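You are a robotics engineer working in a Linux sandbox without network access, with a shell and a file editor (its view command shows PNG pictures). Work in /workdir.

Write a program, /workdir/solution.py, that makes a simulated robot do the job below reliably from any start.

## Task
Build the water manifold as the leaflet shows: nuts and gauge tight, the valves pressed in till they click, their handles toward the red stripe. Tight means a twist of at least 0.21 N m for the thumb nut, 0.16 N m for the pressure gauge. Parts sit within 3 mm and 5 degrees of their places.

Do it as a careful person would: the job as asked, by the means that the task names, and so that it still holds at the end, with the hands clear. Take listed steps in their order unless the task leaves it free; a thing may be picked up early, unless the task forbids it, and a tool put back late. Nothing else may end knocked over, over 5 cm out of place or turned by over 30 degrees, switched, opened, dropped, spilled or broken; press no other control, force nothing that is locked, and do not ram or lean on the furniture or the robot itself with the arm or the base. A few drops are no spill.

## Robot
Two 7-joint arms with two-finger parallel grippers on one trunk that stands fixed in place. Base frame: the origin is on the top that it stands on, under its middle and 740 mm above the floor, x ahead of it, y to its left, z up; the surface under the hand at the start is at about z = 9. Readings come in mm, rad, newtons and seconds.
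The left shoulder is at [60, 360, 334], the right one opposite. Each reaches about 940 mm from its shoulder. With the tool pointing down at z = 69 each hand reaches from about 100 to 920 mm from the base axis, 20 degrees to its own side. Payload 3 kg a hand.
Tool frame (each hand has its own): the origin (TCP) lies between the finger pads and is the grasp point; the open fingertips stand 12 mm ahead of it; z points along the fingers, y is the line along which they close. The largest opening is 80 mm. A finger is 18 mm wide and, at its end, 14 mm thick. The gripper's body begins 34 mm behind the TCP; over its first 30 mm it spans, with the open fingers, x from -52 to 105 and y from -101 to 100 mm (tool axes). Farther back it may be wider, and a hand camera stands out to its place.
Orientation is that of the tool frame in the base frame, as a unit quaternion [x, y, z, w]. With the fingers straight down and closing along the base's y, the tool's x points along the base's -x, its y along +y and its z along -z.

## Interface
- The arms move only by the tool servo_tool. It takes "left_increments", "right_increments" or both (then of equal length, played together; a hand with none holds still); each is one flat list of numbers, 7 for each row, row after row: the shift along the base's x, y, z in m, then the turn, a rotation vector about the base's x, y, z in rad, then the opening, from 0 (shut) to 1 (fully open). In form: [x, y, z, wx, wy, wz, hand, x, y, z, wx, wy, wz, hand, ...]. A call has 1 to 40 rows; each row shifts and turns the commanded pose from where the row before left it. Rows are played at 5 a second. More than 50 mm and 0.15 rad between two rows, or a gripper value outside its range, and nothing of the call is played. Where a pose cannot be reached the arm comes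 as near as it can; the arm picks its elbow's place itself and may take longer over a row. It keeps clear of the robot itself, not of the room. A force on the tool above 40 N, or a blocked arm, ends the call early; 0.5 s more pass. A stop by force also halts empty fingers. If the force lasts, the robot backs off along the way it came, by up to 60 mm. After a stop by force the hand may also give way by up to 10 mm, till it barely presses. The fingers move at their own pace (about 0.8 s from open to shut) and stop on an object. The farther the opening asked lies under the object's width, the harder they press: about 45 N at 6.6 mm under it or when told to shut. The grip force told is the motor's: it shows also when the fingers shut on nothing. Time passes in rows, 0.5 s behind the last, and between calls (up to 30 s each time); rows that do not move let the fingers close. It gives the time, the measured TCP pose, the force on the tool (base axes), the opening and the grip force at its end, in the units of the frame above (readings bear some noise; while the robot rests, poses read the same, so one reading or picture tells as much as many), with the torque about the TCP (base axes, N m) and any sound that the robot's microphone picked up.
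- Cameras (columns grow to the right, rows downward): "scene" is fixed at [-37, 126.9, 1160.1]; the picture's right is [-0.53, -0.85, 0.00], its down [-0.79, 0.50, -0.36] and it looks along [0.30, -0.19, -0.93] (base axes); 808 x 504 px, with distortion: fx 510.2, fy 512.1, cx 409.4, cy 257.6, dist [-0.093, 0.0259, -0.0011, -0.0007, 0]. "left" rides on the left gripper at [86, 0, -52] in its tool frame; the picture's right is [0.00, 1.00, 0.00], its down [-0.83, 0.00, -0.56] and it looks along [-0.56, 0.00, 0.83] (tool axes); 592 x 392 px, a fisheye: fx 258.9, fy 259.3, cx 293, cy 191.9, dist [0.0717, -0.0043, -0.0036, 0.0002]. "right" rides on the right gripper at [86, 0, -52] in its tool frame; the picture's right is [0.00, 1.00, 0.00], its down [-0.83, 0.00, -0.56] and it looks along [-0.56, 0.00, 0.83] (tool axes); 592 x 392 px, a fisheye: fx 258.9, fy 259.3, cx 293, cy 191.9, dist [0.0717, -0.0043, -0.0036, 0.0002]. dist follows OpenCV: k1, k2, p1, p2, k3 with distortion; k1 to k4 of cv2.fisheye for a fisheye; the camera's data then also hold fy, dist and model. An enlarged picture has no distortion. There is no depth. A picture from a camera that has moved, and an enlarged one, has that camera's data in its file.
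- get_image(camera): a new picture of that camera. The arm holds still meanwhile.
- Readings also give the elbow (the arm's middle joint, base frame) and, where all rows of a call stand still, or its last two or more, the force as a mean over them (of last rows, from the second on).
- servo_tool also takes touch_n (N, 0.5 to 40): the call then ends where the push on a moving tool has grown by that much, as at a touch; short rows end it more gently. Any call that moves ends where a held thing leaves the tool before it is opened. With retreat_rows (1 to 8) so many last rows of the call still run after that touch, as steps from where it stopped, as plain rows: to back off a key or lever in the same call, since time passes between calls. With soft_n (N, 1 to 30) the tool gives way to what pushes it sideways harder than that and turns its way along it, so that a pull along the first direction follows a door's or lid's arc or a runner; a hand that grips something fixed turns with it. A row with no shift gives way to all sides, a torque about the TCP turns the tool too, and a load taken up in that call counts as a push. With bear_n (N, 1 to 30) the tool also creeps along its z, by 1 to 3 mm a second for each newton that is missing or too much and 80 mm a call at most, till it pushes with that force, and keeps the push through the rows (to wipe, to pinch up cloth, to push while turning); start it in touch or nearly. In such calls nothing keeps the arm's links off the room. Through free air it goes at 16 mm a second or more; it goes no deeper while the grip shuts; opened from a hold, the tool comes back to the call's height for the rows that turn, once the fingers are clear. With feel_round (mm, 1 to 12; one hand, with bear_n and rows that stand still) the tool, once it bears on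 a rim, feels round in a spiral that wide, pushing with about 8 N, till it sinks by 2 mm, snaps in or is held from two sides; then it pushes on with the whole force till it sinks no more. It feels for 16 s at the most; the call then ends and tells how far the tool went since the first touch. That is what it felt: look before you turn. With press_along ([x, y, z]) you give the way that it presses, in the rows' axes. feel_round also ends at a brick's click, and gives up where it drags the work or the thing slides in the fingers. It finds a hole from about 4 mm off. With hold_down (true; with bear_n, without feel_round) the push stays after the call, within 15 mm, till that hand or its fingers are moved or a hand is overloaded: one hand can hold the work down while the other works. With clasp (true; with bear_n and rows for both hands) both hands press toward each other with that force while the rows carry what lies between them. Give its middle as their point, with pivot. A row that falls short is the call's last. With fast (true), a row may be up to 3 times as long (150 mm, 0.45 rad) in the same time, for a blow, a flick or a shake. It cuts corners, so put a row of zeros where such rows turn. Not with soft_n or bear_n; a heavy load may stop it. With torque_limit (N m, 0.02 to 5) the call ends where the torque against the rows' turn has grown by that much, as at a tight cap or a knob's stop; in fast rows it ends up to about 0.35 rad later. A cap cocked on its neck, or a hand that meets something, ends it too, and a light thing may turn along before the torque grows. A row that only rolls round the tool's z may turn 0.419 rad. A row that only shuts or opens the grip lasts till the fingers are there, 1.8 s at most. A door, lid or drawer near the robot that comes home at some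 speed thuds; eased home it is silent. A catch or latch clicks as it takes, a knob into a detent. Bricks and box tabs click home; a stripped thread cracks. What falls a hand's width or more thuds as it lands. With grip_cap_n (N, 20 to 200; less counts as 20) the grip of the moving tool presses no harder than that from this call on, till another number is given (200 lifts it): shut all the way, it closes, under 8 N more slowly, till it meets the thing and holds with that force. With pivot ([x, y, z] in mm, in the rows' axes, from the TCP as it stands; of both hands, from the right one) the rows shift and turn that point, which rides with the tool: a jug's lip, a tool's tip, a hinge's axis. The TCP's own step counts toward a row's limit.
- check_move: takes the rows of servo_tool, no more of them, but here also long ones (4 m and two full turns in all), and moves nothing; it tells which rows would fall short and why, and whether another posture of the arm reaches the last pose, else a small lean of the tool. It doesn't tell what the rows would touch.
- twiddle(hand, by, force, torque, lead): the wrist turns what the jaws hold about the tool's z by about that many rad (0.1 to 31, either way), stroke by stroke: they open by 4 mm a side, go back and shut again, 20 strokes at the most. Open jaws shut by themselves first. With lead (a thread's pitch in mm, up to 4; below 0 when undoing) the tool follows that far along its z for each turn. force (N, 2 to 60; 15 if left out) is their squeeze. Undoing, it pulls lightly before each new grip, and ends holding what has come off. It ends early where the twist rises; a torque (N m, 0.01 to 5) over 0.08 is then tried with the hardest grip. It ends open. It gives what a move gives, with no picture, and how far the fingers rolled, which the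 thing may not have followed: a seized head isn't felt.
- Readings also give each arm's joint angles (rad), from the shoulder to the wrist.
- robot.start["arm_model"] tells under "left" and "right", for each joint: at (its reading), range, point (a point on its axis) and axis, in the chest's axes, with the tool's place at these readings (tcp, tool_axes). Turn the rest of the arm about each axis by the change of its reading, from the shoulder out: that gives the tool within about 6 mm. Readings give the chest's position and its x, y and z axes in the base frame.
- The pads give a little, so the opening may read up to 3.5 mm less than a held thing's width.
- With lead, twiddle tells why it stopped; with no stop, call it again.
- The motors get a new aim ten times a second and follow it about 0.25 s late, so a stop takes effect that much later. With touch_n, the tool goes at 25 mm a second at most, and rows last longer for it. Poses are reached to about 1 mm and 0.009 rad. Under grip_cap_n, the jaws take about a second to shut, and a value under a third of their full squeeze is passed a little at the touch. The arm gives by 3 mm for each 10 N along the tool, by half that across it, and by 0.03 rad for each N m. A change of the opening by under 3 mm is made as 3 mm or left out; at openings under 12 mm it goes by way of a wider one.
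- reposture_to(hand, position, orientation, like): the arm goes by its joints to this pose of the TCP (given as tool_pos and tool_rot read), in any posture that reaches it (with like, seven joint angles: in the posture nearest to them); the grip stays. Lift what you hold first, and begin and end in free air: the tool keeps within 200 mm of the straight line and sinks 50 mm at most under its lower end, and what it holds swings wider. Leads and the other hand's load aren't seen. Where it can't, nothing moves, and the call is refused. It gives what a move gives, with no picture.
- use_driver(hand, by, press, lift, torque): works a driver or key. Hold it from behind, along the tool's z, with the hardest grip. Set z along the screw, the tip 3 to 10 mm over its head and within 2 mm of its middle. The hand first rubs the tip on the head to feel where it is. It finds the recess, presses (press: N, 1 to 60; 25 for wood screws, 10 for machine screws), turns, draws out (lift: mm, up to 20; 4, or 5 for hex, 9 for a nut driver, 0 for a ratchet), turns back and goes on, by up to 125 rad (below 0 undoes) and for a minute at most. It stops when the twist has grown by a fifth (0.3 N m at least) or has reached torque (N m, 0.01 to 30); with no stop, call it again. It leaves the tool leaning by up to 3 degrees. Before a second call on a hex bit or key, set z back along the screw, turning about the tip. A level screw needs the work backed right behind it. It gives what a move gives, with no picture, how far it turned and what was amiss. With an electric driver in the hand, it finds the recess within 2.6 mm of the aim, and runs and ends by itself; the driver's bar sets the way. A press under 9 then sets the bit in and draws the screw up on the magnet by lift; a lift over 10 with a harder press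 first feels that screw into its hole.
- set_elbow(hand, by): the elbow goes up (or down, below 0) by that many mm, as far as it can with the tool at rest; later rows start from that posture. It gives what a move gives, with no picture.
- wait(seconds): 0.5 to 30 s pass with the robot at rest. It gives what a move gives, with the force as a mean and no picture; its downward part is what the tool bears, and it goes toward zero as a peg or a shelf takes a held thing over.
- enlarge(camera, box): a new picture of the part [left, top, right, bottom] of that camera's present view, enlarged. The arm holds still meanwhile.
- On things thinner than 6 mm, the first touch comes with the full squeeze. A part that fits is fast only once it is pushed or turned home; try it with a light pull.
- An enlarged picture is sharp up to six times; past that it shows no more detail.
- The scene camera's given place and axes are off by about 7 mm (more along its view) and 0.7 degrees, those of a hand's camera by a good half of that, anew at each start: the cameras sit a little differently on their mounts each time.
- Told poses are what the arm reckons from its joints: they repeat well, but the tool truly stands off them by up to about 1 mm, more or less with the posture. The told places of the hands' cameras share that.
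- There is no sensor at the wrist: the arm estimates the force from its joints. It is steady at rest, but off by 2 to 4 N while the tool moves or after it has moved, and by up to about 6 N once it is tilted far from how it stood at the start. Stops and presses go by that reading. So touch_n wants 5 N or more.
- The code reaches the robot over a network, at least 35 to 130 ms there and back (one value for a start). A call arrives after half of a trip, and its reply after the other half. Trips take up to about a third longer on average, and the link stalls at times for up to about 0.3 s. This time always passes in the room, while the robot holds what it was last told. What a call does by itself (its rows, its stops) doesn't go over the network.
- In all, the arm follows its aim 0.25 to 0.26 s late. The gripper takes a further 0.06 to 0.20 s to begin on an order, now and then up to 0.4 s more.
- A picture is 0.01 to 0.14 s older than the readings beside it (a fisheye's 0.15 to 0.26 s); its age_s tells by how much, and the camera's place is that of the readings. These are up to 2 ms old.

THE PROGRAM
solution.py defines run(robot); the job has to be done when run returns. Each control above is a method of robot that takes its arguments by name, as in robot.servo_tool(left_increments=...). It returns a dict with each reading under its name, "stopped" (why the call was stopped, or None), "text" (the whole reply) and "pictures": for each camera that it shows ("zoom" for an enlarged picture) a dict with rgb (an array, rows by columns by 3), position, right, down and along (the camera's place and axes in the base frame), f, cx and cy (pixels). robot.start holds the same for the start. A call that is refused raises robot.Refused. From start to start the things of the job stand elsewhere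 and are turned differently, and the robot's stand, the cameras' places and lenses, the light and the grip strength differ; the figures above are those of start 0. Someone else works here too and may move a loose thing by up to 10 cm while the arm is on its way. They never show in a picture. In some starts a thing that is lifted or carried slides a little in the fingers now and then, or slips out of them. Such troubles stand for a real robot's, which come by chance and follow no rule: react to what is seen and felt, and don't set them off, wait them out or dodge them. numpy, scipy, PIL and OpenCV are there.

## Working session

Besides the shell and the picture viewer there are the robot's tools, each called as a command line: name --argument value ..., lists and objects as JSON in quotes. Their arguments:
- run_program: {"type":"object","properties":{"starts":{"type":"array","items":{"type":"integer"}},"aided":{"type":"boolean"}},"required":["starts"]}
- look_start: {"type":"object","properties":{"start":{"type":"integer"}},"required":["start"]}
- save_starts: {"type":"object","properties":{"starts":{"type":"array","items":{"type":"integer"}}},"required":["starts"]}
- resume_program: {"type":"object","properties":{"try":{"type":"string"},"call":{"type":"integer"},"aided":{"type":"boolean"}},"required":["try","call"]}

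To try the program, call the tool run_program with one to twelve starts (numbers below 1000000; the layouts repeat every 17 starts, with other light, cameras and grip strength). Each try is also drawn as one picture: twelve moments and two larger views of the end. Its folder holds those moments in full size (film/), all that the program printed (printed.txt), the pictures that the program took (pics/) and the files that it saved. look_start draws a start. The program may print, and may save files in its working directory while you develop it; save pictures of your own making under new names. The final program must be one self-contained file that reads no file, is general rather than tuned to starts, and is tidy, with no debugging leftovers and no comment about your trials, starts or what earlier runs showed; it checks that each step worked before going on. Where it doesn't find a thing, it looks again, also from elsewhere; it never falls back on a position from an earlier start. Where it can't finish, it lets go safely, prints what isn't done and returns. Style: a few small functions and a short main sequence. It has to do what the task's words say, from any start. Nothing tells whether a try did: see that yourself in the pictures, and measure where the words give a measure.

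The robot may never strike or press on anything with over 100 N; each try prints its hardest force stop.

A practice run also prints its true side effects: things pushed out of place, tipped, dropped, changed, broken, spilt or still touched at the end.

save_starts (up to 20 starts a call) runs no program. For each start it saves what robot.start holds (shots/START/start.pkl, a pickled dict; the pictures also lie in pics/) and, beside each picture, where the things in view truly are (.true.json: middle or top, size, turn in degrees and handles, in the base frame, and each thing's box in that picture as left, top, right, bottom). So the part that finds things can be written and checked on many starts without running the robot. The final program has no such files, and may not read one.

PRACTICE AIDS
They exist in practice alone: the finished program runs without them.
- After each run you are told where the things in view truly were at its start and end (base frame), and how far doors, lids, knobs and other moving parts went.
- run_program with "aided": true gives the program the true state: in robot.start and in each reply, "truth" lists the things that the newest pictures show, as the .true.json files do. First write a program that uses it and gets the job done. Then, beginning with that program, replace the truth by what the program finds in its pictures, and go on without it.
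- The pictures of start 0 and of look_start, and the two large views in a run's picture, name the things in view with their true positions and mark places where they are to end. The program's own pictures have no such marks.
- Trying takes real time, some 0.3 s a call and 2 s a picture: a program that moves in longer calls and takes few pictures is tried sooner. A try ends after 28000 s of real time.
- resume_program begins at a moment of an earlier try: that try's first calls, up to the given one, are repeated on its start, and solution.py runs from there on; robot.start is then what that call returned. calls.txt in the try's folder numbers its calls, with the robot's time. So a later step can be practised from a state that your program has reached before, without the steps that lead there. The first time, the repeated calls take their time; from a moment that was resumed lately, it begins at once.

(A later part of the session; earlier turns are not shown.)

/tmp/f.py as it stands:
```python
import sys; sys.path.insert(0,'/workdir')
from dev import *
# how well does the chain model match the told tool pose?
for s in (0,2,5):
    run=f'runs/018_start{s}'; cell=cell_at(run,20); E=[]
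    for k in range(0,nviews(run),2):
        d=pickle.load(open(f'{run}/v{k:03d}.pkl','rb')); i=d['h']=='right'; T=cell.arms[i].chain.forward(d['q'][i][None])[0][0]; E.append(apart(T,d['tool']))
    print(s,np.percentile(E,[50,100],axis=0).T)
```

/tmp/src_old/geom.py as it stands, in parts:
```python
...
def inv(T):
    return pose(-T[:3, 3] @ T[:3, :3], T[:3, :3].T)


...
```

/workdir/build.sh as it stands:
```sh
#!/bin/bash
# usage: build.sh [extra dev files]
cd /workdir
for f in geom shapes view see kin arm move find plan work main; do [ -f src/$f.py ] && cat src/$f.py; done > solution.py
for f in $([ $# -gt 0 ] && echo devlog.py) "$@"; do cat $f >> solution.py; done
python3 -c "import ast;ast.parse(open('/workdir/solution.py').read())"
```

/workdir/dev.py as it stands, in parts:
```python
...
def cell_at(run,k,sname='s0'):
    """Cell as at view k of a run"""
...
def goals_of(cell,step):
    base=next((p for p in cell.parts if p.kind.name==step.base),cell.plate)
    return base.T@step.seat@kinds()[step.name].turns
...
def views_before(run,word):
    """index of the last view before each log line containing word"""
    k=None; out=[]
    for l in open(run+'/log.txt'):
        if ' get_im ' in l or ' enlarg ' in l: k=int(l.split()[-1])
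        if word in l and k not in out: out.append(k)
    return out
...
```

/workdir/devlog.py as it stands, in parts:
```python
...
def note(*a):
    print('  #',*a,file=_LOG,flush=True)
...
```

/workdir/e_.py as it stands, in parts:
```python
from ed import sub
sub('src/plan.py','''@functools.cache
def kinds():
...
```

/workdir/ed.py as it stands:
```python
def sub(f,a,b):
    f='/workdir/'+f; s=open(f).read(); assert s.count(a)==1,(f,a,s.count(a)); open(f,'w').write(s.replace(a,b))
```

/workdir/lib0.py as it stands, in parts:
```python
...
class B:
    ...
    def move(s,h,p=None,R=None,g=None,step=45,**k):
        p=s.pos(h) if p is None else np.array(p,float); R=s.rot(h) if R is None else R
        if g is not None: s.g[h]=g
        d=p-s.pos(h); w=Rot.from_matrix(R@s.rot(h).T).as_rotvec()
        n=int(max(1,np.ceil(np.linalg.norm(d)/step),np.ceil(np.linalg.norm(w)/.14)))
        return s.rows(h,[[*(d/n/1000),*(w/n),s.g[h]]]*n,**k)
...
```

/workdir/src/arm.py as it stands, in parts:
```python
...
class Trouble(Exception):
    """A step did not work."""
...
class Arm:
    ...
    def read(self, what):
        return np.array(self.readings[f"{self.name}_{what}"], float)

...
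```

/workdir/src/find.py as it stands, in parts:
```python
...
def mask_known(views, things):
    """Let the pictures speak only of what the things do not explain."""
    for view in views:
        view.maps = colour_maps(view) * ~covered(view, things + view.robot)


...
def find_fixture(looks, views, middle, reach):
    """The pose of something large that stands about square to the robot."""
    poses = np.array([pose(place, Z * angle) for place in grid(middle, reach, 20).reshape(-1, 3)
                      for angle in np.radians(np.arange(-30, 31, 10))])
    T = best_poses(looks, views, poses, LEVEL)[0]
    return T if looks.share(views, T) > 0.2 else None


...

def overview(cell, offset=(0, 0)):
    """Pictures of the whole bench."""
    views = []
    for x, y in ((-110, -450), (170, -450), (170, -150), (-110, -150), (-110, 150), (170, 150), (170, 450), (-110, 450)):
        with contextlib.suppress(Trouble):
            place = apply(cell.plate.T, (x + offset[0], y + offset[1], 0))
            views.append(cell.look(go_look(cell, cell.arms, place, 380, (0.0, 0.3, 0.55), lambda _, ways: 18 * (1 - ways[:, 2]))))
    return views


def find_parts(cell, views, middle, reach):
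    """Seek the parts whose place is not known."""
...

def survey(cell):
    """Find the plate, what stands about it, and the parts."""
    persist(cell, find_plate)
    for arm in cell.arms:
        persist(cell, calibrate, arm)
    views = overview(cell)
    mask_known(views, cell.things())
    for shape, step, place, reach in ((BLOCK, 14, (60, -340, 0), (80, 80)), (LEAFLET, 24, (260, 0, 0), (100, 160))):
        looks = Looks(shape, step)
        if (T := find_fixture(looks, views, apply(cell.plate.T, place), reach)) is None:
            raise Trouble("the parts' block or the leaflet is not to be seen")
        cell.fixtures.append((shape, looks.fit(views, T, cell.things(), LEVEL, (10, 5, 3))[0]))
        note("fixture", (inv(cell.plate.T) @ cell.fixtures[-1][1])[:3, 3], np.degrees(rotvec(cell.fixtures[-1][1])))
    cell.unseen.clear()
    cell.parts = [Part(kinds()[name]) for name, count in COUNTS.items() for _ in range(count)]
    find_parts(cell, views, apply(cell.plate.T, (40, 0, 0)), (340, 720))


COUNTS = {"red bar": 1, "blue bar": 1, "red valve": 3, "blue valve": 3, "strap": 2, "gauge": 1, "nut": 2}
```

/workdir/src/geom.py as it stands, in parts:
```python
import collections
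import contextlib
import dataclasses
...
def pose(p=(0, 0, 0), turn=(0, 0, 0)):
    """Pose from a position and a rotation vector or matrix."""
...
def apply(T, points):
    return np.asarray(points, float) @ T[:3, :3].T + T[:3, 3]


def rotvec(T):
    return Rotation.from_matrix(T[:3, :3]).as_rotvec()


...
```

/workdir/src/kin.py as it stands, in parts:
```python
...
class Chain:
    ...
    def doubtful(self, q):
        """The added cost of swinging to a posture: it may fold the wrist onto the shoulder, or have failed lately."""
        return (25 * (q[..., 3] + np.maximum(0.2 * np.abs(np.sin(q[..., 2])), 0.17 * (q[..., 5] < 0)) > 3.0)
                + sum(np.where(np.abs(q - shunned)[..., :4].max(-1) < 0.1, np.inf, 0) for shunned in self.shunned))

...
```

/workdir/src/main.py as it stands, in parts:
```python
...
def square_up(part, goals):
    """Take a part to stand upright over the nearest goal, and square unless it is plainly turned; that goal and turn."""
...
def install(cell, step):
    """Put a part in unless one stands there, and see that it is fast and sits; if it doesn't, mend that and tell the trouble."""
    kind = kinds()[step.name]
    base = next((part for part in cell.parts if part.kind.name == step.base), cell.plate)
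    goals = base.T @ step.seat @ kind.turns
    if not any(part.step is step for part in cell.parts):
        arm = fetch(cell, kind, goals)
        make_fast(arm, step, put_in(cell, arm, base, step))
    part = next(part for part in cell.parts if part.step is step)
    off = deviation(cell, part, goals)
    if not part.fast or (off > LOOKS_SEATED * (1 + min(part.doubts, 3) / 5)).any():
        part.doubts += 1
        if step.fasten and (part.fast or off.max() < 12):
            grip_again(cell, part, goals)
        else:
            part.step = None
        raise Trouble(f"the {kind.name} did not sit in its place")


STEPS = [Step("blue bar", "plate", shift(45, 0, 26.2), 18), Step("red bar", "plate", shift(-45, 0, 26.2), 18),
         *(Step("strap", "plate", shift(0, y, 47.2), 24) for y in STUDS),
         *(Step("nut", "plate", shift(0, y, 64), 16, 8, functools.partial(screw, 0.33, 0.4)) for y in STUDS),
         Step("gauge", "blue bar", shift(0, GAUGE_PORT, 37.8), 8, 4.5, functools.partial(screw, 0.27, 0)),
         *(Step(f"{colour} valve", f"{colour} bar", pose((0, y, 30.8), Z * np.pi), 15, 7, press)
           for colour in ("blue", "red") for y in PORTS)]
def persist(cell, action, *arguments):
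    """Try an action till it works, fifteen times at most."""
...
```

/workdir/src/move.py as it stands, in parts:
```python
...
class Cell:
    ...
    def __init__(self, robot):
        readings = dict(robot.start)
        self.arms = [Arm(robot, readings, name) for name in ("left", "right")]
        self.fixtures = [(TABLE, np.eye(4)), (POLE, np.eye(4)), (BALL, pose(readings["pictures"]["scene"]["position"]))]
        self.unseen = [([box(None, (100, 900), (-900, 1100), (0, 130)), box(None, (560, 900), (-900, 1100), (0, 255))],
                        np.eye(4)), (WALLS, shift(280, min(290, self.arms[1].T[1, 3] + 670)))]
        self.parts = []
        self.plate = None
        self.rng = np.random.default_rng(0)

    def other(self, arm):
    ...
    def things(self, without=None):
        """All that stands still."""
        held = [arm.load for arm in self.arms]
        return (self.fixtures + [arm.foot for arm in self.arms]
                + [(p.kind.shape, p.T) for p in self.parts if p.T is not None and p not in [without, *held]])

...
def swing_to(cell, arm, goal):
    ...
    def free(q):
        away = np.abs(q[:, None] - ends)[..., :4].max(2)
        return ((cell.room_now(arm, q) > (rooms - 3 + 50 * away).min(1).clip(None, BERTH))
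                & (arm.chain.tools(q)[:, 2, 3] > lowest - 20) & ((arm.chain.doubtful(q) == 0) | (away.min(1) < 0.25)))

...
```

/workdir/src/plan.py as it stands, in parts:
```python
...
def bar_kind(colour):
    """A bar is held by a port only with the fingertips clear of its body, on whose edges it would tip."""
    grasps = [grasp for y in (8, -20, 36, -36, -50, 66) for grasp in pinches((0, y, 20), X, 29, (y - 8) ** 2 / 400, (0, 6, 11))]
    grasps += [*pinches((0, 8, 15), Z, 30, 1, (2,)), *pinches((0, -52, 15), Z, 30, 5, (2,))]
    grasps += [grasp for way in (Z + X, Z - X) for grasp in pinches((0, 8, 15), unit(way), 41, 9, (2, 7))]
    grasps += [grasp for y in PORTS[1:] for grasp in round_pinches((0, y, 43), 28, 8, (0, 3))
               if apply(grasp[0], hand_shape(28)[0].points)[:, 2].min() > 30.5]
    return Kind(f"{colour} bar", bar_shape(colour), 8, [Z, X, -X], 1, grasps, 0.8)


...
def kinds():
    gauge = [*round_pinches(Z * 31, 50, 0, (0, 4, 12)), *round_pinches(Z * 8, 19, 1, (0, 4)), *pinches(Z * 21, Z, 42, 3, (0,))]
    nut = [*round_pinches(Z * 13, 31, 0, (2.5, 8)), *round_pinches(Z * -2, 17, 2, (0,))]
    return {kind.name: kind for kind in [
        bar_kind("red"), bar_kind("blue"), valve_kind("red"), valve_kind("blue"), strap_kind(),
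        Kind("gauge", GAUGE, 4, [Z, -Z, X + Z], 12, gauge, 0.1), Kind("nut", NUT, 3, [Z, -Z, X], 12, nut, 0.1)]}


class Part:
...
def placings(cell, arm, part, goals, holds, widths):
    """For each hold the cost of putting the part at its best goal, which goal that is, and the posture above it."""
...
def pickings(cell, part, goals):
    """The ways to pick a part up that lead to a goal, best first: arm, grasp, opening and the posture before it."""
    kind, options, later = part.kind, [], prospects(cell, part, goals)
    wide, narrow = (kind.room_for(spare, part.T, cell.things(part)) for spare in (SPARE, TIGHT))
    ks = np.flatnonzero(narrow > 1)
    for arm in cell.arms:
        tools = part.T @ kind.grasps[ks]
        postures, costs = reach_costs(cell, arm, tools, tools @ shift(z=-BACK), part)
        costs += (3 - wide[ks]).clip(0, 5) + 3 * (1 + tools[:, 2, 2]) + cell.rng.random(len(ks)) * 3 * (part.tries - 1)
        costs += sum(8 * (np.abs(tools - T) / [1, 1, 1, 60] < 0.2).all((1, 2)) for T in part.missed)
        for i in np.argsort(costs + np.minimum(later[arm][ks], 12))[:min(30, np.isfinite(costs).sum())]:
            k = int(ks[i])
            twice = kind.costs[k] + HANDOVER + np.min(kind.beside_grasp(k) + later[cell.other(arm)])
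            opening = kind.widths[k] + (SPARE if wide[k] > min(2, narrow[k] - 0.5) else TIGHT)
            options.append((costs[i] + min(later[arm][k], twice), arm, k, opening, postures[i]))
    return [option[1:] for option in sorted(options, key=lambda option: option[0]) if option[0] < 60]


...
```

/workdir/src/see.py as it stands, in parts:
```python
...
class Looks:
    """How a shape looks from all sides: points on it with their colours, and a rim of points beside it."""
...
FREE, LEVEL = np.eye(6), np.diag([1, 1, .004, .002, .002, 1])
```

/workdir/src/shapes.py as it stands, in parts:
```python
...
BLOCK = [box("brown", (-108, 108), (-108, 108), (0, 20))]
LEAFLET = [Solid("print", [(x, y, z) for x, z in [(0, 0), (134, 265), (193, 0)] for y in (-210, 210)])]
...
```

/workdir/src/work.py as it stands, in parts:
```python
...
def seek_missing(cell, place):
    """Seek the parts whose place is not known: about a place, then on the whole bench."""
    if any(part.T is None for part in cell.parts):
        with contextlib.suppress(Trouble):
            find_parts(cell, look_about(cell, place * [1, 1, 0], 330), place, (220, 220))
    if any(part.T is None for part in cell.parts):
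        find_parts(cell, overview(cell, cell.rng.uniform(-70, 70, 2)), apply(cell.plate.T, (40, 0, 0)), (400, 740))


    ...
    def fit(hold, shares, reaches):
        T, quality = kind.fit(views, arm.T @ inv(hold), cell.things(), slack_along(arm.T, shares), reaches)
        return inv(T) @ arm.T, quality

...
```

```bash
cd /workdir && export OMP_NUM_THREADS=1 OPENBLAS_NUM_THREADS=1 && grep "# sits [a-z]* bar" runs/037_*/log.txt | sed 's/  */ /g; s/runs.037_start//; s/.log.txt: # sits//' ; cat > a_.py <<'E'
from ed import sub
sub('src/plan.py','''        for i in np.argsort(costs + np.minimum(later[arm][ks], 12))[:min(30, np.isfinite(costs).sum())]:
''','''        likely = np.union1d(np.argsort(costs + later[arm][ks])[:10], np.argsort(costs + later[arm][ks].clip(0, 12))[:30])
        for i in likely[costs[likely] < np.inf]:
''')
from dev import *
for s in (130,120,128,131):
    run='runs/037_start%d'%s
    for st,k in list(zip(STEPS,views_before(run,'# pick')))[1:2]:
        c=cell_at(run,k); p=[p for p in c.parts if p.kind.name==st.name][0]; kind=p.kind; goals=goals_of(c,st)
        o=pickings(c,p,goals)
        print(s,st.name,len(o))
        for a,k,_,q in o[:5]:
            rng=np.random.default_rng(0); H=np.array([kind.grasps[k]@pose(rng.normal(size=3)*[1.5,0,1.5],Y*rng.normal()*.015) for _ in range(30)])
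            print('   ',a.name[0],int(kind.widths[k]),kind.grasps[k][1:3,3].round().tolist(),kind.grasps[k][1,2].round(2).item(),(placings(c,a,p,goals,H,[30]*30)[0]<30).mean().round(2))
E
python3 a_.py
```

```text
115 blue bar [ 0.05 -0.59 0.17] [-0.19 -0.18 0.09] q 0.62 
115 red bar [-0.39 0.8 -0.07] [-0.08 -0.14 -0.18] q 0.65 
116 blue bar [0.84 0.25 0.05] [ 0.03 -0.29 -0.07] q 0.71 
116 red bar [ 0.11 -0.15 -0.46] [ 0.04 -0.01 0.08] q 0.62 
118 blue bar [ 0.43 0.75 -1.49] [ 0.09 1.23 -0.1 ] q 0.51 
118 red bar [0.99 0.09 1.18] [-0.32 0.35 0.06] q 0.57 
120 blue bar [-0.85 0.23 0.04] [-0.07 0.16 -0.22] q 0.61 
120 red bar [0.7 0.37 0.33] [ 0.03 -0.96 -0.05] q 0.63 
122 blue bar [-0.85 1.12 -0.05] [-0.18 0.03 -0.01] q 0.56 
122 red bar [-1.12 0.56 0.46] [0.07 0.54 0.17] q 0.72 
123 blue bar [ 0.52 -1.56 0.42] [ 0.09 0.19 -0.07] q 0.65 
123 red bar [-0.59 0.09 1.06] [ 0.01 0.72 -0.03] q 0.67 
126 blue bar [ 0.23 -0.3 0.22] [-0.01 -0.51 0.26] q 0.51 
126 red bar [-0.38 -0.86 0.41] [-0.44 -0.66 -0.05] q 0.55 
127 blue bar [-0.19 -0.34 0.77] [-0.32 -0.41 -0.12] q 0.68 
127 red bar [-0.63 0.14 0.03] [-0.23 0.11 0.04] q 0.67 
128 blue bar [-0.72 0.53 -0.21] [-0.09 0.5 -0.09] q 0.62 
128 red bar [0.43 0.17 0.32] [-0.2 -0.69 -0.03] q 0.54 
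129 blue bar [ 0.57 -0.22 -0.06] [-0.25 -1.28 -0.38] q 0.47 
129 red bar [-1.04 0.56 -0.4 ] [-0.03 0.44 0.04] q 0.61 
130 blue bar [ 0.66 0.14 -0.58] [-0.12 -1.03 0.11] q 0.61 
130 red bar [ 0.46 -0.54 -0.54] [-0.18 -0.75 -0.01] q 0.51 
131 blue bar [ 0.51 -0.33 0.52] [-0.36 -0.88 -0.1 ] q 0.62 
131 red bar [0.07 0.86 0.27] [-0.16 0.1 -0.05] q 0.67 
130 red bar 12
    l 29 [-39.0, 25.0] 0.5 0.6
    l 28 [-21.0, 46.0] 0.25 1.0
    l 29 [-42.0, 30.0] 0.5 1.0
    l 28 [-20.0, 46.0] 0.0 1.0
    l 28 [-21.0, 46.0] 0.43 1.0
120 red bar 10
    l 29 [-39.0, 25.0] 0.5 0.43
    l 28 [-21.0, 46.0] 0.25 1.0
    l 28 [-20.0, 46.0] 0.0 1.0
    l 29 [-42.0, 30.0] 0.5 1.0
    l 28 [36.0, 46.0] 0.0 1.0
128 red bar 10
    l 29 [-39.0, 25.0] 0.5 0.43
    l 28 [-21.0, 46.0] 0.25 1.0
    l 28 [-20.0, 46.0] 0.0 1.0
    l 29 [-42.0, 30.0] 0.5 0.97
    l 28 [36.0, 46.0] 0.0 1.0
131 red bar 10
    l 28 [-21.0, 46.0] 0.25 1.0
    l 28 [-20.0, 46.0] 0.0 1.0
    l 28 [36.0, 46.0] 0.0 1.0
    l 28 [35.0, 46.0] 0.25 1.0
    l 29 [-42.0, 30.0] 0.5 1.0
```

```bash
cd /workdir && export OMP_NUM_THREADS=1 OPENBLAS_NUM_THREADS=1 && cat > b_.py <<'E'
from ed import sub
sub('src/kin.py','''        return (25 * (q[..., 3] + np.maximum(0.2 * np.abs(np.sin(q[..., 2])), 0.17 * (q[..., 5] < 0)) > 3.0)
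''','''        fold = q[..., 3] + np.maximum(0.2 * np.abs(np.sin(q[..., 2])), 0.17 * (q[..., 5] < 0))
        return (np.interp(fold, (2.93, 3.0, 3.001), (0, 1.5, 25))
''')
sub('src/move.py','(arm.chain.doubtful(q) == 0)','(arm.chain.doubtful(q) < 2)')
sub('src/plan.py','(0, y, 43), 28, 8, (0, 3))','(0, y, 43), 28, 6, (0, 3))')
sub('src/main.py','''        raise Trouble(f"the {kind.name} did not sit in its place")
''','''        raise Trouble(f"the {kind.name} did not sit in its place")
    part.T, _ = square_up(part, goals)
''')
E
python3 b_.py; sed -i '1,5d' a_.py; sed -i 's/kind.grasps\[k\]\[1,2\].round(2).item()/kind.grasps[k][:3,2],kind.grasps[k][:3,1]/' a_.py; python3 a_.py; for s in 115 127; do grep -B7 -A2 -m1 TROUBLE runs/037_start$s/log.txt | sed 's/  */ /g' | cut -c1-190; done
```

```text
130 red bar 13
    l 28 [-21.0, 46.0] [-0.43  0.25 -0.87] [0.5  0.87 0.  ] 1.0
    l 28 [-20.0, 46.0] [-0.5   0.   -0.87] [0. 1. 0.] 1.0
    l 28 [-21.0, 46.0] [-0.25  0.43 -0.87] [0.87 0.5  0.  ] 1.0
    l 28 [36.0, 46.0] [-0.5   0.   -0.87] [0. 1. 0.] 1.0
    l 28 [35.0, 46.0] [-0.43  0.25 -0.87] [0.5  0.87 0.  ] 1.0
120 red bar 10
    l 28 [-21.0, 46.0] [-0.43  0.25 -0.87] [0.5  0.87 0.  ] 1.0
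    l 28 [-20.0, 46.0] [-0.5   0.   -0.87] [0. 1. 0.] 1.0
    l 28 [36.0, 46.0] [-0.5   0.   -0.87] [0. 1. 0.] 1.0
    l 28 [35.0, 46.0] [-0.43  0.25 -0.87] [0.5  0.87 0.  ] 1.0
    l 28 [-21.0, 46.0] [-0.25  0.43 -0.87] [0.87 0.5  0.  ] 1.0
128 red bar 10
    l 28 [-21.0, 46.0] [-0.43  0.25 -0.87] [0.5  0.87 0.  ] 1.0
    l 28 [-20.0, 46.0] [-0.5   0.   -0.87] [0. 1. 0.] 1.0
    l 28 [36.0, 46.0] [-0.5   0.   -0.87] [0. 1. 0.] 1.0
    l 28 [35.0, 46.0] [-0.43  0.25 -0.87] [0.5  0.87 0.  ] 1.0
    l 28 [-21.0, 46.0] [-0.25  0.43 -0.87] [0.87 0.5  0.  ] 1.0
131 red bar 10
    l 28 [-21.0, 46.0] [-0.43  0.25 -0.87] [0.5  0.87 0.  ] 1.0
    l 28 [-20.0, 46.0] [-0.5   0.   -0.87] [0. 1. 0.] 1.0
    l 28 [36.0, 46.0] [-0.5   0.   -0.87] [0. 1. 0.] 1.0
    l 28 [35.0, 46.0] [-0.43  0.25 -0.87] [0.5  0.87 0.  ] 1.0
    l 28 [-21.0, 46.0] [-0.25  0.43 -0.87] [0.87 0.5  0.  ] 1.0
495 1423s/2381 L repost [ 249.4 -118.2 104.2] F [3. 0.2 1.2] gap 35.2 
 # pick blue valve left 35 [ 0. 0. 48.] [ 0. 0. -1.] [ 0.03 0.3 -0.95]
498 1424s/2383 L enlarg {'box': [247, 148, 337, 261]} [ 249.7 -118.1 104.7] F [3.1 0.2 1.1] gap 35.2 97
 # last look [ 0. -0.97 0.31] [-0. 0. -3.58] q 0.93 
499 1426s/2385 L servo_ {'touch_n': 8} d=[ -0.22 10.77 -37.88] [ 249.7 -107.8 66.7] F [ 2.4 -0.6 1.8] gap 35.2 
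500 1427s/2387 L servo_ {'touch_n': 8} d=[ 0.81 6.51 -18.92] [ 249.8 -108.4 65.9] F [ 1.7 -0.7 2.8] gap 35.2 stopped in row 3 (left hand): the force on the tool changed by as much as was ask
501 1429s/2389 L servo_ {'touch_n': 15} d=[-0.1 -9.7 38.8] [ 249.8 -117.4 104.2] F [3.2 0.6 1.6] gap 35.2 
 # TROUBLE the blue valve was not where the fingers went
502 1432s/2392 L repost [452.6 291.1 397.8] F [ 3.4 -0.1 -0.1] gap 35.2 
503 1435s/2394 R repost [235. -59.4 183.1] F [-1.4 -1.6 -0.1] gap 28.0 
230 445s/845 R enlarg {'box': [247, 162, 337, 252]} [ 467.7 -403.8 95.5] F [-1.6 1.2 -1.4] gap 42.9 51
 # last look [-0.31 1.1 0.36] [-0. 0. 1.08] q 0.90 
231 448s/848 R servo_ {'touch_n': 8} d=[ -0.05 1.42 -39.63] [ 467.7 -401.9 55.7] F [ 1.2 0.4 -0.8] gap 42.9 
232 449s/849 R servo_ {'touch_n': 8} d=[ -0.03 -0.49 -19.83] [ 467.8 -402.6 35.7] F [ 1.6 0.6 -1.4] gap 42.9 
233 451s/851 R servo_ d=[0. 0. 0.] [ 467.7 -402.5 35.7] F [ 1.6 0.5 -1.5] gap 0.0 
234 453s/852 R servo_ d=[0. 0. 0.] [ 467.7 -402.5 35.6] F [ 1.5 0.5 -1.5] gap 43.2 
235 456s/855 R servo_ {'touch_n': 15} d=[ 0. -1.3 59.9] [ 467.4 -403. 95.9] F [ 1.4 -0.4 -2.6] gap 43.2 
 # TROUBLE the nut was not where the fingers went
236 458s/857 R repost [ 497.9 -378.3 169.3] F [ 0.3 -2. -2.7] gap 43.2 
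238 459s/860 R get_im [ 497.9 -378.4 169.1] F [ 0.3 -1.9 -2.7] gap 43.2 52
```

```bash
cd /workdir && export OMP_NUM_THREADS=1 OPENBLAS_NUM_THREADS=1 && cat > b_.py <<'E'
from ed import sub
sub('src/find.py','''def overview(cell, offset=(0, 0)):
    """Pictures of the whole bench."""
    views = []
''','''def overview(cell):
    """Pictures of the whole bench, each time from other places."""
    views, offset, cell.offset = [], cell.offset, cell.rng.uniform(-70, 70, 2)
''')
sub('src/work.py','overview(cell, cell.rng.uniform(-70, 70, 2))','overview(cell)')
sub('src/move.py','''        self.plate = None
''','''        self.plate = None
        self.offset = (0, 0)
''')
s=open('src/find.py').read(); a=s.index('def survey'); b=s.index('COUNTS = ')
open('src/find.py','w').write(s[:a]+'''def find_surroundings(cell):
    """Find the parts' block and the leaflet; the pictures of the bench that show them."""
    views, found = overview(cell), []
    mask_known(views, cell.things())
    for shape, step, place, reach in ((BLOCK, 14, (60, -340, 0), (80, 80)), (LEAFLET, 24, (260, 0, 0), (100, 160))):
        looks = Looks(shape, step)
        if (T := find_fixture(looks, views, apply(cell.plate.T, place), reach)) is None:
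            raise Trouble("the parts' block or the leaflet is not to be seen")
        found.append((shape, looks.fit(views, T, cell.things(), LEVEL, (10, 5, 3))[0]))
        note("fixture", (inv(cell.plate.T) @ found[-1][1])[:3, 3], np.degrees(rotvec(found[-1][1])))
    cell.fixtures += found
    cell.unseen.clear()
    return views


def survey(cell):
    """Find the plate, what stands about it, and the parts."""
    persist(cell, find_plate)
    for arm in cell.arms:
        persist(cell, calibrate, arm)
    views = persist(cell, find_surroundings)
    cell.parts = [Part(kinds()[name]) for name, count in COUNTS.items() for _ in range(count)]
    find_parts(cell, views, apply(cell.plate.T, (40, 0, 0)), (340, 720))


'''+s[b:])
sub('src/geom.py','import collections\n','''"""Build the water manifold: bars, straps, nuts, gauge, then the valves with their handles toward the red stripe.

The hand cameras find the things by their shapes and colours. Each part is picked up, passed to the other hand where
its grasp does not suit its place, put in under a light touch, fastened, and looked at before the next one follows.
"""
import collections
''')
E
python3 b_.py; timeout 560 python3 ksim.py 0 1 9 11 12 10 16
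```

```text
1 0 228s swings 162 noway 0 ref 0 short 0 []
9 0 234s swings 174 noway 0 ref 0 short 0 ['2:strap h2 ', '9:blue valve h2 ']
11 0 130s swings 166 noway 0 ref 0 short 0 []
10 0 138s swings 163 noway 3 ref 0 short 1 ['10:red valve h2 ']
16 0 158s swings 173 noway 0 ref 0 short 0 ['6:gauge h1 ', '8:blue valve h2 ', '10:red valve h2 ', '11:red valve h2 ', '12:red valve h2 ']
12 0 167s swings 175 noway 0 ref 0 short 0 ['6:gauge h1 ', "10:red valve h1 ['n its place']"]
```

```bash
cd /workdir && ./build.sh none.py && cp -r src bak/src_n; python3 -c "print([s%17 for s in (137,145,147,148,154,164,136,138,141,142,151,146)])"
```

```text
[1, 9, 11, 12, 1, 11, 0, 2, 5, 6, 15, 10]
```

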